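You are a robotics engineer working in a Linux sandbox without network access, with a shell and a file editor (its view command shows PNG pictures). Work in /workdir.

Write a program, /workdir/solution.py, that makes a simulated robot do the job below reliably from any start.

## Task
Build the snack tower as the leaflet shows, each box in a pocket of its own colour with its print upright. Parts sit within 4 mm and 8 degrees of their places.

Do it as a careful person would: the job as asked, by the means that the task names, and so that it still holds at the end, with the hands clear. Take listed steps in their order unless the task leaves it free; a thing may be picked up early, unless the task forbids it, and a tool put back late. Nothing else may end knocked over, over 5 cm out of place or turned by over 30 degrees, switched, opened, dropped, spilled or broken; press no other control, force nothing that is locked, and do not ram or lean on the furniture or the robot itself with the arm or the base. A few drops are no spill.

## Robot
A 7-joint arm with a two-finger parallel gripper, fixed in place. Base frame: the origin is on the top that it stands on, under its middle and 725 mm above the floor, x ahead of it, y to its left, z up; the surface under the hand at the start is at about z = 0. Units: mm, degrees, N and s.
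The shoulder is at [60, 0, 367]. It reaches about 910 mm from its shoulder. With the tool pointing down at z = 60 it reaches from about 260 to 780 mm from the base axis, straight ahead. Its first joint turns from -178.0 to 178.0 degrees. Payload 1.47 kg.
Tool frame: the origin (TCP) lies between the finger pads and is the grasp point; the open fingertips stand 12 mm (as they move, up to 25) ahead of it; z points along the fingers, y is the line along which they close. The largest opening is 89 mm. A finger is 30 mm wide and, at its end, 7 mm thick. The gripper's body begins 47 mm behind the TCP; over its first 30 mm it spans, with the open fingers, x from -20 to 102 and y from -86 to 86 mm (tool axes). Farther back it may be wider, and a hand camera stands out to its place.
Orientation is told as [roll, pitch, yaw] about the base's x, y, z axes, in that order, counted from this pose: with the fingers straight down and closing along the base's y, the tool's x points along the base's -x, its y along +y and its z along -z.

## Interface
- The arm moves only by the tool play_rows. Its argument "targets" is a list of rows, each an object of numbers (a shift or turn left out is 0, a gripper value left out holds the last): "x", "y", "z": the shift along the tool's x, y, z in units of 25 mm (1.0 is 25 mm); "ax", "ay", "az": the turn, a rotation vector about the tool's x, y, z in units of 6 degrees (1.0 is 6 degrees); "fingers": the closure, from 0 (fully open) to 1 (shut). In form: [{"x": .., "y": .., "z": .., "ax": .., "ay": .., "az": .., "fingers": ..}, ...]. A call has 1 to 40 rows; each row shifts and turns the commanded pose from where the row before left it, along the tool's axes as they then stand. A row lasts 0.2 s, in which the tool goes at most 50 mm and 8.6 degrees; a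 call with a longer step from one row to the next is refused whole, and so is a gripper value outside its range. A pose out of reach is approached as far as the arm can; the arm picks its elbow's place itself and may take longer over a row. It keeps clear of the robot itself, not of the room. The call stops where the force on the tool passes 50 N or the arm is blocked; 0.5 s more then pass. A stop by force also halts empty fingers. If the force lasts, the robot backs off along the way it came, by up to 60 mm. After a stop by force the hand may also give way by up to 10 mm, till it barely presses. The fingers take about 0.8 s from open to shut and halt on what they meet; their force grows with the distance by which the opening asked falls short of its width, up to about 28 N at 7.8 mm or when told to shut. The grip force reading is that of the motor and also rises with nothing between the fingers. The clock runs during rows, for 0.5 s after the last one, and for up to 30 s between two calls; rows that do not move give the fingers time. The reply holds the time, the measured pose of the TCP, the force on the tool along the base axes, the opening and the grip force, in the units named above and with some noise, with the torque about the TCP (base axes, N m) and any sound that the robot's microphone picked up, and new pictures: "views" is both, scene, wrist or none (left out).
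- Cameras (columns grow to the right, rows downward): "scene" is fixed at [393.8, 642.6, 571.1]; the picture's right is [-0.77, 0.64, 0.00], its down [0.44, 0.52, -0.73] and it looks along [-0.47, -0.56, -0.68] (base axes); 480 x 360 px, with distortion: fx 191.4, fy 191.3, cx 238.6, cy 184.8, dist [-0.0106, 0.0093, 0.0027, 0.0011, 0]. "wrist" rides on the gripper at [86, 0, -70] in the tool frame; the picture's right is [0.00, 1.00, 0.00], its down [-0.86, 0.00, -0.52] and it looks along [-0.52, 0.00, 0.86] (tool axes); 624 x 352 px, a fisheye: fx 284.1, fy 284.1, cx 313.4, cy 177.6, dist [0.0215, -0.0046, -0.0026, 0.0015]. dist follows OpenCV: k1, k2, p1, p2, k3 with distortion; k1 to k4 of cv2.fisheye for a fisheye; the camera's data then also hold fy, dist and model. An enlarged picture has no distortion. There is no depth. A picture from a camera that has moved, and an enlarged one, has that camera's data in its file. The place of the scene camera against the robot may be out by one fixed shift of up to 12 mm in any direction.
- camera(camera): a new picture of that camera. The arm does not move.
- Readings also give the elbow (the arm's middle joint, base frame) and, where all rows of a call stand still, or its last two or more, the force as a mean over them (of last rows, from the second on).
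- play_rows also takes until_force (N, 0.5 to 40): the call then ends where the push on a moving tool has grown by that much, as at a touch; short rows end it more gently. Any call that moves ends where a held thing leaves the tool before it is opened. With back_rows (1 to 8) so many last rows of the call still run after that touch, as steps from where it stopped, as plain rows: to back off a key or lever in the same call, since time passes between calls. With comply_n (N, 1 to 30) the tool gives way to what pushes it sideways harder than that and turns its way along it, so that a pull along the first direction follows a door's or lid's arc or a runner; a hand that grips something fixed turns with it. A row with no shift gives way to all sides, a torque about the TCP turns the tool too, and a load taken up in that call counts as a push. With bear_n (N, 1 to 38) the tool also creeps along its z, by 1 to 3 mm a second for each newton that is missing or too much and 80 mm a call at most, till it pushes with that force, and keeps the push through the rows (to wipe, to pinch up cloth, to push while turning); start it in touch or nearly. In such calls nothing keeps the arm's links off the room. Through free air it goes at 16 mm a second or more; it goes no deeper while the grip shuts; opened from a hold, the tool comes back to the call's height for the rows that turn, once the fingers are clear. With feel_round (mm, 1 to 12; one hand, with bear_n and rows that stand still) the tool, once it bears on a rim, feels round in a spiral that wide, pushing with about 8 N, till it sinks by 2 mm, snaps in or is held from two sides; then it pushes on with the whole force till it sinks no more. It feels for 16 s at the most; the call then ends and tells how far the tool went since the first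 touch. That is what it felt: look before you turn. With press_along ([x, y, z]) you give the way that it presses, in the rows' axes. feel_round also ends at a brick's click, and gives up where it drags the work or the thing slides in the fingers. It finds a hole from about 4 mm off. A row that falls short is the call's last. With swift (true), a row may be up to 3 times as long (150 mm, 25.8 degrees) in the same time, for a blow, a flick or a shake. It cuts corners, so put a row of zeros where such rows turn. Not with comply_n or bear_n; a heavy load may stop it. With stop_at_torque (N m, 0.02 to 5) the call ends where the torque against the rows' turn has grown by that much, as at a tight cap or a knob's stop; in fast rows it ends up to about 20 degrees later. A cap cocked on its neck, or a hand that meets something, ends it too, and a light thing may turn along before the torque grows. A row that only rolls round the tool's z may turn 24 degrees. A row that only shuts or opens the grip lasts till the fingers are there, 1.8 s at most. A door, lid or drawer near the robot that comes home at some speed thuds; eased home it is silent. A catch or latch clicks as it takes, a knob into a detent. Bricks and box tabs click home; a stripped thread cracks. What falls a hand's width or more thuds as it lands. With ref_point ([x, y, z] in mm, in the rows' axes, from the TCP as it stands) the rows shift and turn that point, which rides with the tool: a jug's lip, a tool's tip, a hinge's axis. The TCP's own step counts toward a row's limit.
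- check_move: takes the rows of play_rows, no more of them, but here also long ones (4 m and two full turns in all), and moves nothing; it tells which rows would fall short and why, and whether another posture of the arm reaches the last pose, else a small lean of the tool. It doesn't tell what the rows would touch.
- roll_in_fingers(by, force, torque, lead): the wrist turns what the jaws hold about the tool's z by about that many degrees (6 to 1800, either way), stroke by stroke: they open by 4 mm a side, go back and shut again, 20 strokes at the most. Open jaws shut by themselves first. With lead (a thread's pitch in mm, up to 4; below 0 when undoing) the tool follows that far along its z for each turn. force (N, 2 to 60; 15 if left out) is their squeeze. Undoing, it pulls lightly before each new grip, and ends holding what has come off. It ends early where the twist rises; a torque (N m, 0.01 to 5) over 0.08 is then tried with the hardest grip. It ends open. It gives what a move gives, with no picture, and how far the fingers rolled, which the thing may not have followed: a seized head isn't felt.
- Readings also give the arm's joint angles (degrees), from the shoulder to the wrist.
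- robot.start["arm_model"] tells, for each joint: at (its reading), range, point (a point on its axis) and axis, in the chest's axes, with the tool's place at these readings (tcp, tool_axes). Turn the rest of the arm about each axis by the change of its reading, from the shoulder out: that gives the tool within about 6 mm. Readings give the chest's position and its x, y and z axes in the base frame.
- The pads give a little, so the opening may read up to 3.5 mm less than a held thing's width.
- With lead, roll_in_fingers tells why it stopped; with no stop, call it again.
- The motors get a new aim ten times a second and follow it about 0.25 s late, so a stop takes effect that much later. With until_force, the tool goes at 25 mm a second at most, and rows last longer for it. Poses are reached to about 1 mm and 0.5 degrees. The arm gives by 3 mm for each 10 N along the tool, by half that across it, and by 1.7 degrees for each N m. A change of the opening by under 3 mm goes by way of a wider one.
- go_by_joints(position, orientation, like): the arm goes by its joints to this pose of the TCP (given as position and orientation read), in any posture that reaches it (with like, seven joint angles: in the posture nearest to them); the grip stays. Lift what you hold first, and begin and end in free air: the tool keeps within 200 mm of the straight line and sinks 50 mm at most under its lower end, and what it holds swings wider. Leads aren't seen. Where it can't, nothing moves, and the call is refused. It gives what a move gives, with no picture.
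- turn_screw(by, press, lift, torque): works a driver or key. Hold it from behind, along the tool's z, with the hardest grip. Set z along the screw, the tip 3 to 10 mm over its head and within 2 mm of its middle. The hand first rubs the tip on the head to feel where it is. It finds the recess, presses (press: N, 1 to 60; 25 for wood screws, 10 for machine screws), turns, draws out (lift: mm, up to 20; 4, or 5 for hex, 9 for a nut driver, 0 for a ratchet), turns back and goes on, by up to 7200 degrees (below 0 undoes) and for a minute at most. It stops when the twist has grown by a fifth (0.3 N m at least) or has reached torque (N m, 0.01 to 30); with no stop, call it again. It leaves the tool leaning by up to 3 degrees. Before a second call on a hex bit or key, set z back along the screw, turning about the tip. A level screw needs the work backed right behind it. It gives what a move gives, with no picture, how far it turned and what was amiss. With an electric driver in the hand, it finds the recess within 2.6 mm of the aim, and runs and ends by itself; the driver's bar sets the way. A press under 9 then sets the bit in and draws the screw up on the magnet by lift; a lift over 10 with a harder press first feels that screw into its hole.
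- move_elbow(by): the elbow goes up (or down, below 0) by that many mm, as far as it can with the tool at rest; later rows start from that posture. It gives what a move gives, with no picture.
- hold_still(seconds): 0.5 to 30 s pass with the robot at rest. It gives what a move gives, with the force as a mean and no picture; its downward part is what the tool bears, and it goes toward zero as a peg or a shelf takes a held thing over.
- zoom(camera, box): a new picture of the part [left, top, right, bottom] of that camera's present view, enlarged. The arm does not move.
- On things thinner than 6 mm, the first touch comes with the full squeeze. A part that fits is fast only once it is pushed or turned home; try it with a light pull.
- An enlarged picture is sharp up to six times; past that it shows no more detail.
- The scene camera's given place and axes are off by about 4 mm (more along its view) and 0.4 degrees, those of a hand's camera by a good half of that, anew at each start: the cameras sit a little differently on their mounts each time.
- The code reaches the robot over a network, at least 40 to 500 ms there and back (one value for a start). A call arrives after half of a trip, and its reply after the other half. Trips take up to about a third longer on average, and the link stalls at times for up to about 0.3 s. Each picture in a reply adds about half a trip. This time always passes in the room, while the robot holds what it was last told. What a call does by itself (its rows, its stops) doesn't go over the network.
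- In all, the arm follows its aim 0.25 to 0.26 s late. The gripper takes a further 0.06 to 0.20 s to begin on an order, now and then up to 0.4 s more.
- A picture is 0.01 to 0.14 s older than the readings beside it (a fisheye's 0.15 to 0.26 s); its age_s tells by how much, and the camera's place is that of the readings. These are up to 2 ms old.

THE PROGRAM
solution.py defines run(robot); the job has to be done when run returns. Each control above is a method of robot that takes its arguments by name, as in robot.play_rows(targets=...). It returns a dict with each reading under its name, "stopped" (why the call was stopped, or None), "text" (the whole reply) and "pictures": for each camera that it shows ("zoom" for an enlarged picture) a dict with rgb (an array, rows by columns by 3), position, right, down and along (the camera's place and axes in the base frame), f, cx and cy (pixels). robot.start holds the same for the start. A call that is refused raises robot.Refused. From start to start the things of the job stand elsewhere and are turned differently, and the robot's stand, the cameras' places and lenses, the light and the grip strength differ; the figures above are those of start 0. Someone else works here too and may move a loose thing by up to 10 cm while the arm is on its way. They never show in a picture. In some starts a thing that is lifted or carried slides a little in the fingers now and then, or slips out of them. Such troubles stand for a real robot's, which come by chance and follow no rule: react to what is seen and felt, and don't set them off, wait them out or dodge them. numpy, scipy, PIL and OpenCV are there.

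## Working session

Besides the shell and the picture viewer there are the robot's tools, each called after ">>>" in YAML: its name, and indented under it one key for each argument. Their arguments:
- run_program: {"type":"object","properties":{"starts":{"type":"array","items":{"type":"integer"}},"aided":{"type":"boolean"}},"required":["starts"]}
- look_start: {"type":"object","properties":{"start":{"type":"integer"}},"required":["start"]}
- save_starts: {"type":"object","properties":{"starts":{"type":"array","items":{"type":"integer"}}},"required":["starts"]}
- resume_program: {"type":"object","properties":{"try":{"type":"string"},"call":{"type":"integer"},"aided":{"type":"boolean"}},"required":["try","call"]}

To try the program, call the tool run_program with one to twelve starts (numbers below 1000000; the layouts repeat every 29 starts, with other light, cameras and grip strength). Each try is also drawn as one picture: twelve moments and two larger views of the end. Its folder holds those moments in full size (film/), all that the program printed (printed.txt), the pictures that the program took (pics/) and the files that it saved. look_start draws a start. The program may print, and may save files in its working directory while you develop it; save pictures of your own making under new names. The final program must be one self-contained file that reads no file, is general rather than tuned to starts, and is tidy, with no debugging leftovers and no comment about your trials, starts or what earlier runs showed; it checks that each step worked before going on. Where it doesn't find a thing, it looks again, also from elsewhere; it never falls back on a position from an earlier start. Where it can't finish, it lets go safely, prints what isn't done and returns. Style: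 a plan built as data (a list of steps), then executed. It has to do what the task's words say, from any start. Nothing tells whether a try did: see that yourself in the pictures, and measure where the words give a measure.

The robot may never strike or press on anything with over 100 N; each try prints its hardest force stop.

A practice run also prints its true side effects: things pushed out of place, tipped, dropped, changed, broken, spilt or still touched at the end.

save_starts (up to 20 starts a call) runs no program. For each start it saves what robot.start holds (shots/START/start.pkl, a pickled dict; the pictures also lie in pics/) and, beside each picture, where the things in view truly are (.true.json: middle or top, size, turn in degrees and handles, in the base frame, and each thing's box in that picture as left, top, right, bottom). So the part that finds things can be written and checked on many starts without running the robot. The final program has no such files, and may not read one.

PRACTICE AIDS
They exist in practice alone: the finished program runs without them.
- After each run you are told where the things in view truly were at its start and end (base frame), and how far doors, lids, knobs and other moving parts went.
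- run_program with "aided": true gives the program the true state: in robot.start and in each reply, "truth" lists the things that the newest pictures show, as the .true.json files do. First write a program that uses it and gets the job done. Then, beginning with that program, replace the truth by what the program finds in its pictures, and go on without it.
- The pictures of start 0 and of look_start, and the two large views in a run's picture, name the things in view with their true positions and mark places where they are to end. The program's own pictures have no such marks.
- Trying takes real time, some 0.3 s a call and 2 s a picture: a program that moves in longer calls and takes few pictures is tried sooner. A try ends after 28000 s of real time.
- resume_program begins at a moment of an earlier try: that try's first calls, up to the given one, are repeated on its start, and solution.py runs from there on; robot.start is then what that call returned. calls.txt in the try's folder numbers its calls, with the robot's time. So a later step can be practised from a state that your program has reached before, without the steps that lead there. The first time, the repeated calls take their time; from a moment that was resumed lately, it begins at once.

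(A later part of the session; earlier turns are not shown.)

```bash
cd /workdir; cat src/p1* src/p2* src/p3*
```

```text
"""Builds the snack tower.

The program keeps a model of the table and of everything on it, fitted to
pictures from the hand's camera. PLAN lists the leaflet's steps. Each step
finds its part, plans a grasp that also suits the part's seat, measures how
the part lies in the fingers, puts it in, and looks whether it sits there.
Units: mm, N; angles are in degrees except joint angles, which are radians.
"""
import time
from collections import namedtuple
from dataclasses import dataclass
from functools import lru_cache
from itertools import product

import cv2
import numpy as np
from scipy import ndimage
from scipy.linalg import block_diag
from scipy.spatial.transform import Rotation

# ---------------------------------------------------------------- geometry

AHEAD, LEFT, UP = np.eye(3)


def shift(x=0.0, y=0.0, z=0.0):
    pose = np.eye(4)
    pose[:3, 3] = x, y, z
    return pose


def twist(rotvec, offset=(0, 0, 0)):
    """The pose with this rotation vector (radians) and this origin."""
    pose = shift(*offset)
    pose[:3, :3] = cv2.Rodrigues(np.asarray(rotvec, float))[0]
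    return pose


def turn(axis, degrees):
    return twist(np.radians(degrees) * np.eye(3)["xyz".index(axis)])


def screws(axis, degrees=0.0, mm=0.0):
    """A stack of poses that turn about an axis and shift along it."""
    degrees, mm = np.broadcast_arrays(degrees, mm)
    poses = np.tile(np.eye(4), (len(mm), 1, 1))
    poses[:, :3, :3] = Rotation.from_rotvec(np.radians(degrees)[:, None] * axis).as_matrix()
    poses[:, :3, 3] = mm[:, None] * axis
    return poses


def inverse(pose):
    return np.linalg.inv(pose)


def carry(pose, points):
    """Points moved by a pose, or by each pose of a stack."""
    return points @ np.swapaxes(pose[..., :3, :3], -1, -2) + pose[..., None, :3, 3]


def rotvec_of(pose):
    return Rotation.from_matrix(pose[..., :3, :3]).as_rotvec()


def norm(vectors):
    return np.sqrt((np.asarray(vectors) ** 2).sum(-1))


def unit(vectors):
    return vectors / (norm(vectors)[..., None] + 1e-12)


def apart(a, b):
    """Distance and angle between two poses."""
    return norm(a[..., :3, 3] - b[..., :3, 3]), np.degrees(norm(rotvec_of(inverse(a) @ b)))


def within(a, b, mm, degrees):
    distance, angle = apart(a, b)
    return (distance < mm) & (angle < degrees)


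def between(a, b, share):
    pose = a @ twist(rotvec_of(inverse(a) @ b) * share)
    pose[:3, 3] = a[:3, 3] + share * (b[:3, 3] - a[:3, 3])
    return pose


def tilt_of(pose):
    return np.degrees(np.arccos(np.clip(pose[..., 2, 2], -1, 1)))


def yaw_of(pose):
    return np.degrees(np.arctan2(pose[..., 1, 0], pose[..., 0, 0]))


def roll_pitch_yaw(pose):
    yaw = yaw_of(pose)
    rest = turn("z", -yaw) @ pose
    return [float(angle) for angle in (*np.degrees(np.arctan2([-rest[1, 2], -rest[2, 0]], [rest[1, 1], rest[0, 0]])), yaw)]


def steps(low, high, pitch):
    """Evenly spread values from low to high, at most a pitch apart."""
    return np.linspace(low, high, int(np.ceil((high - low) / pitch - 1e-6)) + 1)


def lattice(*axes):
    return np.stack(np.meshgrid(*axes, indexing="ij"), -1).reshape(-1, len(axes))


# A block or an elliptic cylinder round its z axis; bore is the half size of a hole along z,
# and taper the slope by which a block's sides lean in.
Solid = namedtuple("Solid", "pose half bore round colour taper", defaults=[0.0])


def block(colour, width, depth, z0, z1, at=np.eye(4), bore=(0, 0), is_round=False):
    return Solid(at @ shift(z=(z0 + z1) / 2), np.array([width, depth, z1 - z0]) / 2,
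                 np.array(bore) / 2, is_round, colour)


def cylinder(colour, diameter, z0, z1, at=np.eye(4), bore=0):
    return block(colour, diameter, diameter, z0, z1, at, (bore, bore), True)


def frustum(colour, bottom, top, z0, z1):
    return block(colour, *[(bottom + top) / 2] * 2, z0, z1)._replace(taper=(bottom - top) / 2 / (z1 - z0))


def placed(solids, pose):
    return [solid._replace(pose=pose @ solid.pose) for solid in solids]


def outline_distance(solid, half, x, y):
    if solid.round:
        return (np.hypot(x / half[0], y / half[1]) - 1) * min(half[:2])
    x, y = np.abs(x) - half[0], np.abs(y) - half[1]
    return np.hypot(np.maximum(x, 0), np.maximum(y, 0)) + np.minimum(np.maximum(x, y), 0)


def distance_to(solid, points):
    local = (points - solid.pose[:3, 3]) @ solid.pose[:3, :3]
    x, y, z = local[..., 0], local[..., 1], np.abs(local[..., 2]) - solid.half[2]
    side = outline_distance(solid, solid.half, x, y)
    if solid.bore[0]:
        side = np.maximum(side, -outline_distance(solid, solid.bore, x, y))
    return np.hypot(np.maximum(side, 0), np.maximum(z, 0)) + np.minimum(np.maximum(side, z), 0)


def clearance(solids, centres, radii, enough=40.0):
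    """For each set of spheres (centres: sets x spheres x 3), its least gap to the solids."""
    gaps = np.full(len(centres), float(enough))
    if len(centres):
        low, high = centres.min(1), centres.max(1)
        middle, spread = (low + high) / 2, norm(high - low) / 2 + radii.max()
        for solid in solids:
            near = np.flatnonzero(distance_to(solid, middle) - spread < gaps)
            if len(near):
                gaps[near] = np.minimum(gaps[near], (distance_to(solid, centres[near]) - radii).min(1))
    return gaps


def span_inside(normals, offsets, start, ways):
    """Where rays enter and leave the room behind some planes."""
    rates = normals @ ways.T + 1e-12
    reach = (offsets - normals @ start)[:, None] / rates
    return np.where(rates < 0, reach, -np.inf).max(0), np.where(rates < 0, np.inf, reach).min(0)


def outline_span(solid, half, start, ways):
    if not solid.round:
        return span_inside(np.c_[(1, -1, 0, 0), (0, 0, 1, -1), [solid.taper] * 4], half[[0, 0, 1, 1]], start, ways)
    start, ways = start[:2] / half[:2], ways[:, :2] / half[:2]
    a, b = (ways ** 2).sum(1) + 1e-15, ways @ start
    square = b * b - a * (start @ start - 1)
    root = np.sign(square) * np.sqrt(np.abs(square))
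    return (-b - root) / a, (-b + root) / a


def cast(solids, origin, ways):
    """How far each ray goes and which solid it meets first (-1: none)."""
    depth, index = np.full(len(ways), np.inf), np.full(len(ways), -1)
    for k, solid in enumerate(solids):
        offset = solid.pose[:3, 3] - origin
        radius, far = norm(solid.half), norm(offset)
        cone = np.sqrt(far ** 2 - radius ** 2) if far > radius else -np.inf
        rays = np.flatnonzero(ways @ offset > cone)
        if not len(rays):
            continue
        start, local = -offset @ solid.pose[:3, :3], ways[rays] @ solid.pose[:3, :3]
        a, b = outline_span(solid, solid.half, start, local)
        z0, z1 = span_inside(np.array([UP, -UP]), solid.half[2], start, local)
        a, b = np.maximum(a, z0), np.minimum(b, z1)
        if solid.bore[0]:
            c, d = outline_span(solid, solid.bore, start, local)
            a = np.where((c < a) & (a < d), d, a)
        hit = (a < b) & (a > 0) & (a < depth[rays])
        depth[rays[hit]], index[rays[hit]] = a[hit], k
    return depth, index


def edges_of(solid, eye, pitch):
    """Points along a solid's edges, as seen from the eye, and the edges' directions there."""
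    points, tangents = [], []

    def line(a, b):
        a, b = (np.array([*(corner - np.sign(corner) * solid.taper * z), z]) for corner, z in (a, b))
        count = max(1, int(norm(b - a) / pitch))
        points.append(a + np.outer((np.arange(count) + 0.5) / count, b - a))
        tangents.append(np.tile(unit(b - a), (count, 1)))

    top = solid.half[2]
    for half in [solid.half[:2]] + [solid.bore] * bool(solid.bore[0]):
        if solid.round:
            angle = np.linspace(0, 2 * np.pi, max(8, int(np.pi * half.sum() / pitch)), endpoint=False)
            for z in (-top, top):
                points.append(np.c_[half[0] * np.cos(angle), half[1] * np.sin(angle), 0 * angle + z])
                tangents.append(unit(np.c_[-half[0] * np.sin(angle), half[1] * np.cos(angle), 0 * angle]))
            seen = ((eye - solid.pose[:3, 3]) @ solid.pose[:3, :3])[:2] / half
            spread = np.arccos(min(1.0, 1 / (norm(seen) + 1e-9)))
            uprights = [half * (np.cos(a), np.sin(a)) for a in np.arctan2(seen[1], seen[0]) + np.array([-spread, spread])]
        else:
            uprights = [half * sign for sign in ((1, 1), (-1, 1), (-1, -1), (1, -1))]
            for z, k in product((-top, top), range(4)):
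                line((uprights[k - 1], z), (uprights[k], z))
        for corner in uprights:
            line((corner, -top), (corner, top))
    return carry(solid.pose, np.vstack(points)), np.vstack(tangents) @ solid.pose[:3, :3].T


def skin_of(solid, pitch):
    """Patches that cover a solid: their middles, and their normals scaled by their areas."""
    def middles(half):
        count = int(np.ceil(2 * half / pitch))
        return ((np.arange(count) + 0.5) / count * 2 - 1) * half

    points, faces, top = [], [], solid.half[2]
    for half, outward in [(solid.half[:2], 1)] + [(solid.bore, -1)] * bool(solid.bore[0]):
        if solid.round:
            angle = np.linspace(0, 2 * np.pi, max(6, int(np.pi * half.sum() / pitch)), endpoint=False)
            corners = half * np.c_[np.cos(angle), np.sin(angle)]
        else:
            ends = half * np.array([(1, 1), (-1, 1), (-1, -1), (1, -1)])
            corners = np.vstack([np.linspace(a, b, int(np.ceil(norm(b - a) / pitch)), endpoint=False)
                                 for a, b in zip(ends, np.roll(ends, -1, 0))])
        sides, zero = np.roll(corners, -1, 0) - corners, np.zeros(len(corners))
        levels = middles(top)
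        for z in levels:
            points.append(np.c_[corners + sides / 2, zero + z])
            faces.append(np.c_[sides[:, 1], -sides[:, 0], zero] * outward * 2 * top / len(levels))
    if solid.bore[0]:
        lid = (corners + sides / 2) * (1 + solid.half[:2] / solid.bore) / 2
    else:
        lid = lattice(middles(solid.half[0]), middles(solid.half[1]))
        lid = lid[outline_distance(solid, solid.half, *lid.T) < 0]
    area = (np.pi if solid.round else 4) * (solid.half[:2].prod() - solid.bore.prod())
    for side in (-1, 1):
        points.append(np.c_[lid, np.full(len(lid), side * top)])
        faces.append(np.tile(side * area / len(lid) * UP, (len(lid), 1)))
    return carry(solid.pose, np.vstack(points)), np.vstack(faces) @ solid.pose[:3, :3].T


def lowest(solids):
    """The height of the solids' lowest point."""
    def drop(solid):
        reach = np.abs(solid.pose[2, :3]) * solid.half
        return reach[2] + (norm(reach[:2]) if solid.round else reach[:2].sum())
    return min(solid.pose[2, 3] - drop(solid) for solid in solids)


def spheres_of(blocks, bead=10.0):
    """Spheres that fill the blocks, each a little larger than would just fit; beads fill out the edges of thick ones."""
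    centres, radii = [], []
    for solid in blocks:
        radius = solid.half.min()
        groups = [(lattice(*(steps(radius - h, h - radius, 1.5 * radius) for h in solid.half)), 1.1 * radius)]
        if radius > 1.5 * bead:
            beads = lattice(*(steps(bead - h, h - bead, 3 * bead) for h in solid.half))
            groups.append((beads[(np.abs(beads) > solid.half - bead - 0.01).sum(1) > 1], bead))
        for points, size in groups:
            centres.append(carry(solid.pose, points))
            radii.append(np.full(len(points), size))
    return np.vstack(centres), np.concatenate(radii)


# ---------------------------------------------------------------- the things

DARK, WHITE, TAN, RED, BLUE, GREEN, PINK, PURPLE, HAND = range(9)


@dataclass(eq=False)
class Kind:
    name: str
    colour: int
    solids: list        # its shape, in a frame whose z is up when it stands
    half: np.ndarray    # half its overall size
    fold: int           # so many turns about its z look alike
    rests: list         # the ways in which it lies still, upright first


UPRIGHT = [np.eye(4)]
ROUNDING = 1.4       # of the boxes' edges
BOARD_TOP = 8.0
BASE_FLOOR, TIER_FLOOR = 12.0, 8.0
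SHOULDER = 84.0      # from the post's foot to where the tier rests
STEM_SEAT = 36.0     # from the tier's underside to the bottom of the hole in its hub


def pocket_pose(angle, radius):
    return turn("z", angle) @ shift(radius) @ turn("z", 90)


BASE_POCKETS = [pocket_pose(45 * k, 68.2) for k in range(8)]
TIER_POCKETS = [pocket_pose(90 * k, 51.1) for k in range(4)]


def box_kind(name, colour, width, height):
    return Kind(name, colour, [block(colour, width, 18, 0, height)], np.array([width, 18, height]) / 2, 2,
                UPRIGHT + [turn("x", 90), turn("y", 90)])


RED_BOX = box_kind("red wafer box", RED, 40, 80)
BLUE_BOX = box_kind("blue wafer box", BLUE, 40, 80)
GREEN_BOX = box_kind("green mint box", GREEN, 36, 56)
BOXES = (RED_BOX, BLUE_BOX, GREEN_BOX)

BASE = Kind("tower base", PINK,
            [cylinder(TAN, 200, 0, 11.5), cylinder(PINK, 182.4, 11.5, 38, bore=176.7),
             block(WHITE, 37, 37, 11.5, 29.6, bore=(27.8, 27.8))]
            + [block((RED, BLUE)[k % 2], 48, 25.8, 11.5, 33.6, at, (42.8, 20.4)) for k, at in enumerate(BASE_POCKETS)],
            np.array([100, 100, 19.0]), 4, UPRIGHT)
POST = Kind("centre post", WHITE,
            [cylinder(WHITE, 42, 20, 84), frustum(WHITE, 23.6, 26, 0, 3), block(WHITE, 26, 26, 3, 20),
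             block(WHITE, 18, 18, 84, 96), frustum(WHITE, 18, 13.8, 96, 100)],
            np.array([21, 21, 50.0]), 4, UPRIGHT + [turn("x", 90) @ turn("z", roll) for roll in (0, 30, 60)])
TIER = Kind("upper tier", PINK,
            [cylinder(TAN, 150, 0, 7.5), cylinder(PINK, 143.6, 7.5, 28, bore=138), cylinder(WHITE, 40, 7.5, 58, bore=7)]
            + [block(GREEN, 43.8, 25.9, 7.5, 24.2, at, (38.4, 20.2)) for at in TIER_POCKETS],
            np.array([75, 75, 29.0]), 4, UPRIGHT)
FLOWER = Kind("flower topper", PURPLE,
              [block(PURPLE, 34, 19.7, -1.5, 1.5, turn("z", 60 * k) @ shift(15, 0, 56) @ turn("y", -42), is_round=True)
               for k in range(6)] + [cylinder(GREEN, 5.8, 0, 52), cylinder(TAN, 15.6, 54, 61.6)],
              np.array([29, 26, 35.0]), 6, UPRIGHT + [turn("x", 70), turn("x", 180)])
LEAFLET = Kind("leaflet", WHITE,
               [block(WHITE, 297, 420, -3, 0, shift(-96, 0, 2) @ turn("y", -62) @ shift(148.5)),
                block(WHITE, 190, 420, 0, 3), block(HAND, 60, 300, 3, 200, shift(55))],
               np.array([96, 210, 132.0]), 1, UPRIGHT)


def board_kind(name, fittings):
    return Kind(name, TAN, [block(TAN, 260, 270, 0, BOARD_TOP)] + fittings, np.array([130, 135, 10.0]), 1, UPRIGHT)


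WAFER_BOARD = board_kind("wafer board", [
    block(TAN, *size, BOARD_TOP, 20, shift(x, y), np.subtract(size, 8))
    for x, y in lattice([-86, 0, 86], [-88, 0, 88]) for size in [(36, 52) if x * y < 0 else (30, 52)]])
MINT_BOARD = board_kind("mint board", [block(TAN, 30, 48, BOARD_TOP, 20, shift(-93, y), (22, 40)) for y in (-102, -34, 34, 102)]
                        + [cylinder(TAN, 20, BOARD_TOP, 34, shift(40, 92), 7)])
< truncated lines 359-465 >
...entres), radii)


def pieces(start, goal, pitch):
    """The poses that cut a straight way into rows."""
    distance, angle = apart(start, goal)
    count = max(1, int(np.ceil(max(distance / pitch, angle / 7))))
    return [between(start, goal, (k + 1) / count) for k in range(count)]


class Chain:
    """The arm's kinematics. Every method takes stacks of postures or poses."""
    LONGEST = 648      # from the shoulder to the wrist
    LINK_RADII = np.array([50, 52, 58, 68, 58, 58, 60, 64, 82, 70, 70, 70])

    def __init__(self, start):
        model = start["arm_model"]
        chest = np.round(start["chest position"])
        self.at = np.radians(model["at"])
        self.low, self.high = np.radians(model["range"]).T
        self.points, self.axes = np.array(model["point"]) + chest, unit(np.array(model["axis"], float))
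        self.tool = shift(*(model["tcp"] + chest))
        self.tool[:3, :3] = Rotation.from_matrix(np.array(model["tool_axes"]).T).as_matrix()
        self.cross = np.array([np.cross(np.eye(3), axis) for axis in self.axes])

    def forward(self, q):
        """The tool's poses, and a point and the direction of each joint's axis."""
        angle = (q - self.at)[..., None, None]
        turns = np.eye(3) + np.sin(angle) * self.cross + (1 - np.cos(angle)) * (self.cross @ self.cross)
        pose = np.tile(np.eye(4), (len(q), 1, 1))
        rot, origin = pose[:, :3, :3], pose[:, :3, 3]
        points, axes = np.empty((2, len(q), 7, 3))
        for k in range(7):
            points[:, k], axes[:, k] = rot @ self.points[k] + origin, rot @ self.axes[k]
            rot = rot @ turns[:, k]
            origin = points[:, k] - rot @ self.points[k]
        pose[:, :3, :3], pose[:, :3, 3] = rot, origin
        return pose @ self.tool, points, axes

    def jacobian(self, q):
        pose, points, axes = self.forward(q)
        moves = np.cross(axes, pose[:, None, :3, 3] - points) / 300
        return pose, np.concatenate([moves, axes], 2).transpose(0, 2, 1)

    def solve(self, goals, q, rounds=30):
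        """Postures that reach the goals, found from q with little swivel of the elbow."""
        q, active = np.array(q, float), np.arange(len(q))
        ease = np.array([1, 1, 0.03, 1, 1, 1, 50])
        for _ in range(rounds):
            pose, jac = self.jacobian(q[active])
            error = np.c_[(goals[active, :3, 3] - pose[:, :3, 3]) / 300, np.cross(pose[:, :3, 2], goals[active, :3, 2])]
            eased = jac * ease
            step = eased.transpose(0, 2, 1) @ np.linalg.solve(eased @ jac.transpose(0, 2, 1) + 4e-4 * np.eye(6), error[..., None])
            step = step[..., 0] / np.maximum(1, np.abs(step[:, :6, 0]).max(1, keepdims=True) / 0.5)
            q[active, :6] = np.clip(q[active] + step, self.low + 0.04, self.high - 0.04)[:, :6]
            active = active[norm(error) > 5e-4]
            if not len(active):
                break
        pose = self.forward(q)[0]
        roll = np.arctan2((goals[:, :3, 0] * pose[:, :3, 1]).sum(1), (goals[:, :3, 0] * pose[:, :3, 0]).sum(1))
        q[:, 6] = (q[:, 6] + roll + np.pi) % (2 * np.pi) - np.pi
        reached = (norm(goals[:, :3, 3] - pose[:, :3, 3]) < 0.5) & (norm(goals[:, :3, 2] - pose[:, :3, 2]) < 0.004)
        return q, reached & (np.abs(q[:, 6]) < self.high[6] - 0.1)

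    def postures(self, goals, widely=False):
        """Postures for the goals, with the index of the goal that each reaches."""
        wrist = goals[:, :3, 3] - 200 * goals[:, :3, 2] - self.points[0]
        bearing = np.arctan2(wrist[:, 1], wrist[:, 0])
        seeds = [(0, 0, 0, 2.0, bend, 0.8, 0) for bend in (0, 1.5, -1.5)]
        if widely:
            seeds += [(-swivel, lean, swivel, 2.2, bend, 0.8, 0) for swivel in (-1.2, -0.6, 0.6, 1.2)
                      for lean in (-0.5, 0.6) for bend in (1.2, -1.2)]
            seeds += [(np.pi, -0.6, swivel, 2.0, bend, 0.8, 0) for swivel in (-2.6, 2.6) for bend in (1.2, -1.2)]
        which = np.repeat(np.arange(len(goals)), len(seeds))
        q = np.tile(np.array(seeds, float), (len(goals), 1))
        q[:, 0] = (q[:, 0] + bearing[which] + np.pi) % (2 * np.pi) - np.pi
        q, reached = self.solve(goals[which], q)
        keep = np.flatnonzero(reached)
        keep = keep[np.unique(np.c_[which[keep], np.round(q[keep, :6] / 0.4)], axis=0, return_index=True)[1]]
        return q[keep], which[keep]

    def stretch(self, poses):
        """How far from the shoulder the wrist has to be at least for each pose; it circles the tool's axis."""
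        wrist, shoulder = carry(inverse(self.tool), self.points[5:6])[0], carry(inverse(poses), self.points[1:2])[:, 0]
        return np.hypot(shoulder[:, 2] - wrist[2], norm(shoulder[:, :2]) - norm(wrist[:2]))

    def strain(self, q):
        """A cost for postures that are twisted, close to a limit, close to singular or have the elbow at or behind the pole."""
        room = np.minimum(q - self.low, self.high - q)
        weakest = np.linalg.svd(self.jacobian(q)[1], compute_uv=False)[:, -1]
        elbow, axis = (part[:, 3] for part in self.forward(q)[1:])
        by_pole = np.maximum(115 - norm((elbow - 70 * axis)[:, :2] - POLE[:2, 3]), -60 - elbow[:, 0])
        return (0.5 * np.abs(q[:, 2]) + 0.3 * np.abs(q[:, 4]) + 6 * np.maximum(0.25 - room, 0).sum(1)
                + 8 * np.maximum(0.25 - weakest, 0) + np.clip(by_pole / 12, 0, 4))

    def links(self, q):
        """The middles of spheres that cover the arm, from the flange back."""
        pose, points, axes = self.forward(q)
        tcp, way, wrist = pose[:, :3, 3], pose[:, :3, 2], points[:, 5]
        centres = ([tcp - back * way for back in (180, 215, 255)]
                   + [wrist - back * axes[:, 4] for back in (0, 70, 140, 210, 280)] + [points[:, 3]]
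                   + [points[:, 1] + share * (points[:, 3] - points[:, 1]) for share in (0.75, 0.5, 0.25)])
        return np.stack(centres, 1)


class Arm:
    """Moves the robot and keeps track of the pose that it was last told."""

    def __init__(self, robot):
        self.robot, self.chain = robot, Chain(robot.start)
        self.read(robot.start)
        self.opening, self.random = OPEN, np.random.default_rng(0)

    def read(self, reply, aim=None):
        self.reply = reply
        self.pose = shift(*reply["position"])
        self.pose[:3, :3] = Rotation.from_euler("xyz", reply["orientation"], degrees=True).as_matrix() @ DOWN[:3, :3]
        self.q, self.width = np.radians(reply["joint angles"]), reply["width"]
        on_aim = aim is not None and not reply["stopped"] and within(aim, self.pose, 5, 2.5)
        self.aim = aim if on_aim else self.pose
        return on_aim

    def follow(self, poses, **options):
        """Goes through poses that lie a row apart; tells whether it got to the last."""
        for first in range(0, len(poses), 40):
            part = [self.aim, *poses[first:first + 40]]
            moves = [inverse(a) @ b for a, b in zip(part, part[1:])]
            rows = [dict(zip(("x", "y", "z", "ax", "ay", "az"),
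                             np.r_[move[:3, 3] / 25, np.degrees(rotvec_of(move)) / 6].tolist())) for move in moves]
            if not self.read(self.robot.play_rows(targets=rows, **options), part[-1]):
                return False
        return True

    def line(self, goal, pitch=40.0, **options):
        """Goes straight to the goal; tells whether it got there."""
        return self.follow(pieces(self.aim, goal, pitch), **options)

    def settle(self, goal):
        """Takes out what is left between the measured pose and the goal."""
        for _ in range(3):
            if within(self.pose, goal, 0.5, 0.35):
                break
            self.line(self.aim @ inverse(self.pose) @ goal)

    def fingers(self, opening):
        closure = float(np.clip(1 - opening / OPEN, 0, 1))
        self.read(self.robot.play_rows(targets=[{"fingers": closure}]), self.aim)
        self.opening = opening

    def swing(self, q):
        """Goes to a posture by the joints, in hops that keep close to straight lines."""
        start = self.q
        path = start + np.linspace(0, 1, 25)[:, None] * (q - start)
        poses = self.chain.forward(path)[0]
        tcp, first = poses[:, :3, 3], 0
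        while first < len(path) - 1:
            last = len(path) - 1
            while last > first + 1:
                part = tcp[first:last + 1]
                if (norm(part - np.linspace(part[0], part[-1], len(part))).max() < 130
                        and part[:, 2].min() > min(part[0, 2], part[-1, 2]) - 30):
                    break
                last -= 1
            first = self.hop(path, poses, first, last)

    def hop(self, path, poses, first, last):
        """Goes along the path to the last place or, if the robot refuses that, to a nearer one; returns the place."""
        try:
            arrived = self.read(self.robot.go_by_joints(
                position=poses[last, :3, 3].tolist(), orientation=roll_pitch_yaw(poses[last] @ DOWN),
                like=np.degrees(path[last]).tolist()), poses[last])
        except self.robot.Refused:
            if last > first + 2:
                return self.hop(path, poses, first, (first + last) // 2)
            arrived = self.line(poses[last], 30)
        if not arrived:
            raise Trouble(self.reply["stopped"] or "the arm fell short")
        return last

    def gaps(self, solids, q, opening, load=None):
        """The least gap that the arm, the hand and what it holds leave in each posture."""
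        return np.minimum(hand_gaps(solids, self.chain.forward(q)[0], opening, load), self.link_gaps(solids, q))

    def link_gaps(self, solids, q):
        links, radii = self.chain.links(q), self.chain.LINK_RADII
        return np.minimum(clearance(solids + STAND, links, radii) + 5, clearance(COLUMN, links[:, :5], radii[:5]) + 15)

    def travel(self, zones, goal, load=None, risk=None):
        way = Router(self, zones, goal, load, risk).find()
        if way is None:
            raise Trouble("no clear way")
        for q in way[1:]:
            self.swing(q)


class Router:
    """Finds postures that lead the arm, with the points of its load, clear of everything to a goal.

    zones: lists of solids; close to its ends, the way may be as near to a zone as that end is.
    risk: gives a price for each of the places that the load passes.
    """
    MARGIN = 18

    def __init__(self, arm, zones, goal, load, risk):
        self.arm, self.chain, self.zones, self.load, self.risk = arm, arm.chain, zones, load, risk
        self.ends, self.random = np.array([arm.q, goal]), arm.random
        self.tight = [arm.gaps(zone, self.ends, arm.opening, load) - 2 for zone in zones]

    @staticmethod
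    def samples(starts, stops):
        shares = np.linspace(0, 1, 4 + int(np.abs(stops - starts).max() / 0.05))
        return shares, (starts[:, None] + shares[:, None] * (stops - starts)[:, None]).reshape(-1, 7)

    def clear_share(self, starts, stops):
        """How much of each straight way is clear."""
        shares, q = self.samples(starts, stops)
        clear = ((q > self.chain.low) & (q < self.chain.high)).all(1)
        for zone, tight in zip(self.zones, self.tight):
            needed = np.minimum(self.MARGIN, (tight + 40 * np.abs(q[:, None] - self.ends).max(2)).min(1))
            clear &= self.arm.gaps(zone, q, self.arm.opening, self.load) >= needed
        return shares[np.maximum(clear.reshape(len(starts), -1).cumprod(1).sum(1) - 1, 0)]

    def prices(self, starts, stops):
        starts, stops = np.broadcast_arrays(np.atleast_2d(starts), stops)
        lengths = norm(stops - starts)
        if not self.risk:
            return lengths
        places = carry(self.chain.forward(self.samples(starts, stops)[1])[0], self.load.mean(0)[None])[:, 0]
        return lengths * (1 + self.risk(places).reshape(len(starts), -1).mean(1))

    def is_clear(self, *way):
        return (self.clear_share(np.array(way[:-1]), np.array(way[1:])) == 1).all()

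    def improved(self, way):
        """The way with its bends moved or left out, where that is cheaper and stays clear."""
        if self.risk and len(way) < 5:
            way = [q for a, b in zip(way, way[1:]) for q in np.linspace(a, b, 4 // (len(way) - 1) + 1)[:-1]] + way[-1:]
        for age in range(8):
            for k in range(len(way) - 2, 0, -1):
                before, bend, after = way[k - 1:k + 2]
                flatter = bend + self.random.uniform(0, 1, (12, 7)) ** 2 * (np.clip(bend, *np.sort([before, after], 0)) - bend)
                aside = self.random.normal(0, 0.2, (24, 3)) @ np.linalg.pinv(self.chain.jacobian(bend[None])[1][0], 0.05)[:, :3].T
                bends = np.vstack([bend, flatter, bend + aside])
                prices = self.prices(before, bends) + self.prices(bends, after)
                if (age > 3 or not self.risk) and self.prices(before, after)[0] < prices.min() + 0.5 and self.is_clear(before, after):
                    del way[k]
                    continue
                cheaper = [j for j in np.argsort(prices)[:12] if prices[j] < prices[0]]
                way[k] = next((bends[j] for j in cheaper if self.is_clear(before, bends[j], after)), bend)
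        return way

    def find(self, rounds=60):
        """The way, or None. Clear ways grow from both ends till two meet."""
        ends, random = self.ends, self.random
        lifts = np.array([shift(x, y, z) for z in (60, 130, 220) for x, y in ((0, 0), (-60, 0), (0, 60), (0, -60))])
        trees, tried = [[[q]] for q in ends], set()
        for age in range(rounds):
            tips = [np.array([way[-1] for way in tree]) for tree in trees]
            lengths = [np.array([norm(np.diff(way, axis=0)).sum() for way in tree]) for tree in trees]
            costs = norm(tips[0][:, None] - tips[1]) + (lengths[0][:, None] + lengths[1]) / max(age, 1)
            pairs = [pair for pair in zip(*np.unravel_index(np.argsort(costs, None)[:1000], costs.shape)) if pair not in tried][:16]
            tried.update(pairs)
            for i, j in pairs:
                if self.is_clear(tips[0][i], tips[1][j]):
                    return self.improved(trees[0][i] + trees[1][j][::-1])
            for tree, own in zip(trees, tips):
                aims = ends[0] + random.uniform(0, 1, (24, 1)) * (ends[1] - ends[0]) + random.normal(0, min(0.3 + 0.04 * age, 1.5), (24, 7))
                if age == 0:
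                    aims[:len(lifts)] = self.chain.solve(lifts @ self.chain.forward(own)[0], np.tile(own, (len(lifts), 1)))[0]
                nearest = norm(aims[:, None] - own).argmin(1)
                moves = np.clip(aims, self.chain.low + 0.1, self.chain.high - 0.1) - own[nearest]
                moves /= np.maximum(1, np.abs(moves).max(1, keepdims=True))
                shares = self.clear_share(own[nearest], own[nearest] + moves)
                tree += [tree[k] + [own[k] + share * move] for k, move, share in zip(nearest, moves, shares) if share > 0.15]
        return None
```

```bash
cd /workdir; sed -n 70,119p src/p2*; sed -n 1,62p src/p3*; cat src/p4*
```

```text
    block(TAN, *size, BOARD_TOP, 20, shift(x, y), np.subtract(size, 8))
    for x, y in lattice([-86, 0, 86], [-88, 0, 88]) for size in [(36, 52) if x * y < 0 else (30, 52)]])
MINT_BOARD = board_kind("mint board", [block(TAN, 30, 48, BOARD_TOP, 20, shift(-93, y), (22, 40)) for y in (-102, -34, 34, 102)]
                        + [cylinder(TAN, 20, BOARD_TOP, 34, shift(40, 92), 7)])

# The table's frame has its x toward the back wall. A second wall stands at its right end,
# and a bench with other work on it adjoins its left end. The arm stays near the table's front.
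TABLE_HALF = np.array([400.0, 625.0])
ROOM = [block(DARK, 4000, 4000, -200, 0),
        block(WHITE, 400, 4000, 0, 1600, shift(595)), block(WHITE, 4000, 400, 0, 1600, shift(0, -820)),
        block(HAND, 400, 4000, 0, 1600, shift(-1100)), block(HAND, 700, 600, 0, 90, shift(50, 985)), block(HAND, 300, 600, 0, 290, shift(290, 1100))]


class Thing:
    def __init__(self, kind, pose):
        self.kind, self.pose = kind, pose
        self.carrier = None     # the part of the tower that it sits in
        self.views = []         # pictures that show it where it is
        self.leans = False      # it doesn't lie flat on the ground
        self.failures = 0       # attempts to move it that came to nothing

    @property
    def solids(self):
        return placed(self.kind.solids, self.pose)

    @property
    def middle(self):
        return (self.pose @ shift(z=self.kind.half[2]))[:3, 3]


@lru_cache(maxsize=None)
def hull_of(kind):
    """Points spread over the thing."""
    points = np.vstack([edges_of(solid, 1e3 * UP, 8)[0] for solid in kind.solids] + [skin_of(solid, 14)[0] for solid in kind.solids])
    return points[np.unique(np.round(points / 9), axis=0, return_index=True)[1]]


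def twins(kind, pose):
    """All the poses in which the thing looks as it does in this one."""
    return [pose @ turn("z", 360 * k / kind.fold) for k in range(kind.fold)]


def nearest_twin(kind, pose, like):
    return min(twins(kind, pose), key=lambda twin: apart(twin, like)[1])


def end_for_end(kind, pose):
    return pose @ shift(z=2 * kind.half[2]) @ turn("y", 180)


# ---------------------------------------------------------------- the robot

OPEN = 88.7
SPARE = 14.0      # the open fingers stand this much wider than what they are to take
DOWN = np.diag([-1.0, 1.0, -1.0, 1.0])     # the tool's pose at orientation zero
PAD_CORNERS = lattice([-14, 14], [1, 6], [-1])

POLE = shift(-100, 170)
STAND = [block(DARK, 270, 345, 68, 100, shift(5, 42.5)), cylinder(DARK, 200, 0, 68),
         cylinder(DARK, 56, 100, 1600, POLE), cylinder(DARK, 84, 100, 122, POLE)]
COLUMN = [cylinder(WHITE, 130, 100, 430, shift(60, 0))]


class Trouble(Exception):
    """Something did not go as planned."""


def gape(width):
    """How far the fingers open for a thing of this width."""
    return np.minimum(width + SPARE, OPEN)


def finger_tip(opening):
    """How far the fingertips stand ahead of the TCP; the fingers swing on 55 mm links."""
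    return np.sqrt(55 ** 2 - (opening / 2 - 9) ** 2) - 29.9


def finger_solids(opening):
    """Each finger, and the two links that bend out from it to the knuckle and back to the palm."""
    half, tip, shut = opening / 2, finger_tip(opening), OPEN - opening
    solids = []
    for side in (-1, 1):
        solids += [block(HAND, width, outer - inner, tip - back, tip - front, shift(y=side * (half + (inner + outer) / 2)))
                   for width, inner, outer, front, back in ((30, 0, 7, 0, 40), (22, 1, 13, 10, 44), (30, 3, 24, 36, 60))]
        knuckle = np.array([0, side * (half + 36 + 0.14 * shut), tip - 80 + 0.2 * shut])
        for end in ((0, side * (half + 16), tip - 50), (0, side * 44, knuckle[2] - 16)):
            way = end - knuckle
            at = shift(*knuckle) @ turn("x", np.degrees(np.arctan2(-way[1], way[2])))
            solids.append(block(HAND, 20, 17, -8.5, norm(way) + 8.5, at))
    return solids


PALM = [block(HAND, 44, 108, -92, -47), block(HAND, 66, 108, -160, -88), block(HAND, 28, 44, -132, -82, shift(-45)),
        block(HAND, 38, 32, -102, -63, shift(91)), block(HAND, 50, 20, -125, -92, shift(58))]     # the last two: the camera


@lru_cache(maxsize=None)
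def hand_spheres(opening):
    """Spheres that cover the hand, and the fingertips as they stand once they have closed a little."""
    centres, radii = spheres_of(finger_solids(opening) + PALM)
    tips = np.vstack([(PAD_CORNERS + (0, gap / 2, finger_tip(gap))) * (1, side, 1)
                      for gap in (opening, max(opening - SPARE, 0)) for side in (-1, 1)])
    return np.vstack([centres, tips]), np.r_[radii, np.ones(len(tips))]


def hand_gaps(solids, poses, opening, load=None):
    """The least gap that the hand, and the points of what it holds, leave in each pose."""
    centres, radii = hand_spheres(opening)
    if load is not None:
        centres, radii = np.vstack([centres, load]), np.r_[radii, np.ones(len(load))]
    return clearance(solids + STAND + COLUMN, carry(poses, centres), radii)

# ---------------------------------------------------------------- pictures

MOUNT = shift(86, 0, -70) @ turn("z", 90) @ turn("x", -31.15)     # the hand's camera in the tool's frame

# colour: its hue, how far a hue may differ, and its least saturation
HUES = {TAN: (38, 22, 0.25), RED: (1, 14, 0.38), BLUE: (221, 19, 0.33), GREEN: (150, 34, 0.28),
        PINK: (333, 21, 0.22), PURPLE: (266, 22, 0.25)}
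GRAZING = 0.33      # a box's face that is seen more slantwise than this cosine may be lost in glare
TABLE_TINT = np.array([0.95, 1.0, 1.03])


def likeness(rgb, colour):
    """How much each pixel looks like the colour, from 0 to 1; for white, its pale brightness on a log scale."""
    if colour == WHITE:
        return 1.2 * np.log(rgb.min(-1) + 6)
    if colour not in HUES:
        return np.zeros(rgb.shape[:-1], np.float32)
    hsv = cv2.cvtColor(rgb, cv2.COLOR_RGB2HSV)
    hue, spread, least = HUES[colour]
    off = np.abs((hsv[..., 0] - hue + 180) % 360 - 180)
    saturation = hsv[..., 1] * hsv[..., 2] / (hsv[..., 2] + 6)
    return np.clip((spread - off) / 10 + 0.5, 0, 1) * np.clip((saturation - least) / 0.2 + 0.5, 0, 1)


class Lens:
    """What is learnt about a camera: its white balance, and how it sits differently from what it reports."""

    def __init__(self):
        self.gains, self.error = np.ones(3, np.float32), np.eye(4)


class View:
    """One undistorted picture, with the hand as it stood."""

    def __init__(self, picture, lens, hand=()):
        self.raw, self.lens, self.hand = np.ascontiguousarray(picture["rgb"]), lens, list(hand)
        self.f, self.centre = picture["f"], np.array([picture["cx"], picture["cy"]])
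        self.size = np.array(self.raw.shape[1::-1])
        self.reported = shift(*picture["position"])
        self.reported[:3, :3] = Rotation.from_matrix(np.c_[picture["right"], picture["down"], picture["along"]]).as_matrix()

    @property
    def pose(self):
        return self.reported @ self.lens.error

    @property
    def eye(self):
        return self.pose[:3, 3]

    @property
    def rgb(self):
        return self.raw * self.lens.gains

    def project(self, points):
        """Pixels and depths of points."""
        local = (points - self.eye) @ self.pose[:3, :3]
        depth = local[..., 2]
        return self.centre + self.f * local[..., :2] / np.maximum(depth, 1e-3)[..., None], depth

    def rays(self, pixels):
        return unit(np.c_[(pixels - self.centre) / self.f, np.ones(len(pixels))] @ self.pose[:3, :3].T)

    def shows(self, pixels, border=2):
        return ((pixels >= border) & (pixels <= self.size - 1 - border)).all(-1)

    def colours(self, pixels):
        """Colours at a two-dimensional array of pixels."""
        where = pixels.astype(np.float32)
        return cv2.remap(self.raw, where[..., 0], where[..., 1], cv2.INTER_LINEAR,
                         borderMode=cv2.BORDER_REPLICATE) * self.lens.gains


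# ---------------------------------------------------------------- fitting a thing's edges to pictures

# Points on a thing (in its frame) where a picture should show an edge, with the edge's normal in
# the picture and the colours before and behind it.
Contour = namedtuple("Contour", "points normals before behind")


def contour_of(thing, view, others, pitch):
    own = thing.solids
    points, tangents = (np.vstack(part) for part in zip(*(edges_of(solid, view.eye, pitch) for solid in own)))
    pixels, depth = view.project(points)
    along = view.project(points + 0.1 * tangents)[0] - pixels
    keep = view.shows(pixels, 4) & (depth > 20) & (norm(along) * depth > 0.025 * view.f)
    points, tangents, pixels, depth = points[keep], tangents[keep], pixels[keep], depth[keep]
    normals = unit(along[keep][:, ::-1] * (1, -1))
    aside = normals * np.maximum(1.5, 0.7 * view.f / depth)[:, None]
    solids = own + others + view.hand
    reach, index = cast(solids, view.eye, view.rays(np.vstack([pixels, pixels - aside, pixels + aside])))
    reach, index = reach.reshape(3, -1), index.reshape(3, -1)[1:]
    before, behind = np.array([solid.colour for solid in solids] + [DARK])[index]
    mine = (index >= 0) & (index < len(own))
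    covered = ((reach[1:] < norm(points - view.eye) + np.where(np.array([before, behind]) == HAND, 3, -4)) & ~mine).any(0)
    keep = (reach[0] > norm(points - view.eye) - 0.7) & mine.any(0) & ~covered
    shows = (before != behind) | ((before == WHITE) & mine.all(0))
    before, behind = np.where(mine[0], before, DARK), np.where(mine[1], behind, DARK)
    local = carry(inverse(thing.pose), points)
    if thing.kind in BOXES:
        outward, toward = local - (0, 0, thing.kind.half[2]), unit(view.eye - points) @ thing.pose[:3, :3]
        facing_eye = np.sign(outward) * toward * (np.abs(outward) > thing.kind.half - 0.01)
        shows &= ~((facing_eye > 0) & (facing_eye < GRAZING)).any(1)
        across = unit(np.cross(tangents @ thing.pose[:3, :3], toward))
        across *= np.sign((across * outward).sum(1, keepdims=True))
        local -= ROUNDING * (np.abs(across).sum(1, keepdims=True) - 1) * across
    keep &= shows
    return Contour(local[keep], normals[keep], before[keep], behind[keep])


def edge_offsets(view, contour, pixels, scale, reach):
    """How far along each normal the picture shows its edge (in pixels), and how plainly."""
    stride = max(1.0, scale / 4, reach / 24)
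    count = int(reach / stride) + 6
    offsets = np.arange(-count, count + 1) * stride
    sideways = contour.normals[:, None, ::-1] * (1, -1) * stride
    strips = pixels[:, None] + offsets[:, None] * contour.normals[:, None]
    rgb = sum(view.colours(strips + k * sideways) for k in (-1, 0, 1)) / 3
    contrast = np.zeros(rgb.shape[:2])
    plain = contour.before == contour.behind
    for colour in set(contour.before) | set(contour.behind):
        sign = np.where(contour.behind == colour, 1, -1) * ((contour.before == colour) | (contour.behind == colour))
        if colour != DARK:
            contrast[sign != 0] += sign[sign != 0, None] * likeness(rgb[sign != 0], colour)
    response = 3.3 * ndimage.gaussian_filter1d(contrast, 1.3, axis=1, order=1)
    response[plain] = 2 * np.abs(response[plain])
    any_edge = norm(ndimage.gaussian_filter1d(np.log(rgb + 6), 1.3, axis=1, order=1))
    response = np.maximum(response, 0.28 * np.tanh(6 * any_edge))
    nearness = np.exp(-0.5 * (offsets / (reach + stride)) ** 2) * (np.abs(offsets) <= reach + stride)
    rows, best = np.arange(len(pixels)), (np.minimum(response, 0.8 + 0.1 * response) * nearness).argmax(1)
    best = np.clip(best, 3, 2 * count - 3)
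    slope = norm(ndimage.gaussian_filter1d(rgb, 0.9, axis=1, order=1))
    around = best[:, None] + np.arange(-2, 3)
    weights = slope[rows[:, None], around] ** 4 + 1e-9
    return (offsets[around] * weights).sum(1) / weights.sum(1), response[rows, best]


def edge_terms(thing, view, contour, reach):
    """Misses in mm, their weights, and their derivatives by the thing's motion, its outline's swelling and the camera's motion."""
    points = carry(thing.pose, contour.points)
    pixels, depth = view.project(points)
    scale = view.f / depth
    offsets, response = edge_offsets(view, contour, pixels, scale.mean(), max(reach * scale.mean(), 2.0))
    slant = (contour.normals * (pixels - view.centre)).sum(1) / view.f
    pull = np.c_[contour.normals, -slant] @ view.pose[:3, :3].T
    by_thing = np.c_[pull, np.cross(points - thing.middle, pull)]
    by_camera = -np.c_[pull @ view.pose[:3, :3], np.cross(points - view.eye, pull) @ view.pose[:3, :3]]
    outward = (contour.before != DARK).astype(float) - (contour.behind != DARK)
    return offsets / scale, np.clip(response / 0.2 - 0.5, 0, 1), np.hypot(0.25, 0.5 / scale), np.c_[by_thing, outward, by_camera]


def trust(mm, degrees, frame=np.eye(4)):
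    """How firmly a pose is known, from its spreads along and about the frame's axes."""
    axes = np.kron(np.eye(2), frame[:3, :3])
    return axes @ np.diag(np.r_[np.broadcast_to(mm, 3), np.radians(np.broadcast_to(degrees, 3))] ** -2.0) @ axes.T


RESTING = trust((20, 20, 0.05), (0.05, 0.05, 30))
FREE = trust(8, 10)
SWELLING = 0.3      # an outline may look about this much too wide or too narrow all round


def fit(thing, views, others, prior=RESTING, reach=6.0, lens=None, pitch=None):
    """Moves the thing till its edges match the views; returns the share of them that do, and how many were tried.

    With a lens, that camera's mounting error is estimated as well.
    """
    pitch = pitch or float(np.clip(thing.kind.half.max() / 14, 2, 8))
    first_pose, first_middle = thing.pose, thing.middle
    others = [solid for solid in others if solid.colour != DARK or solid.half[2] < 100]
    firm = block_diag(prior, SWELLING ** -2, *[trust((2.2, 2.2, 5), 0.3)] * bool(lens))
    contours, share, count = [], 0.0, 0
    for stage, span in enumerate([reach, reach, reach / 2, reach / 3, min(reach / 3, 1.2), min(reach / 3, 1.0)]):
        if stage in (0, 2, 4):
            contours = [(view, contour_of(thing, view, others, pitch)) for view in views]
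        terms = [edge_terms(thing, view, contour, span) for view, contour in contours if len(contour.points) > 3]
        if not terms:
            return 0.0, 0
        miss, plain, spread, jac = (np.concatenate(part) for part in zip(*terms))
        drift = np.r_[thing.middle - first_middle, rotvec_of(thing.pose @ inverse(first_pose)), 0]
        if lens:
            drift = np.r_[drift, lens.error[:3, 3], rotvec_of(lens.error)]
        jac, step, sunk = jac[:, :len(firm)], np.zeros(len(firm)), -lowest(thing.solids)
        for width in (0.7, 0.45, 0.3, 0.3):
            left = miss - jac @ step
            weights = plain * 0.3 / spread ** 2 / (1 + (left / (width * span + spread)) ** 2) ** 2
            stiffness, pull = jac.T @ (jac * weights[:, None]) + firm, jac.T @ (weights * miss) - firm @ drift
            step = np.linalg.solve(stiffness, pull)
            if step[2] < sunk:     # the table holds it up
                stiffness[2, 2] += 100
                pull[2] += 100 * sunk
                step = np.linalg.solve(stiffness, pull)
        thing.pose = twist(step[3:6], thing.middle + step[:3]) @ shift(*-thing.middle) @ thing.pose
        if lens:
            lens.error = lens.error @ twist(step[10:], step[7:10])
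        share, count = float((plain * (np.abs(miss - jac @ step) < 0.4 + 1.5 * spread)).mean()), len(miss)
    return share, count
```

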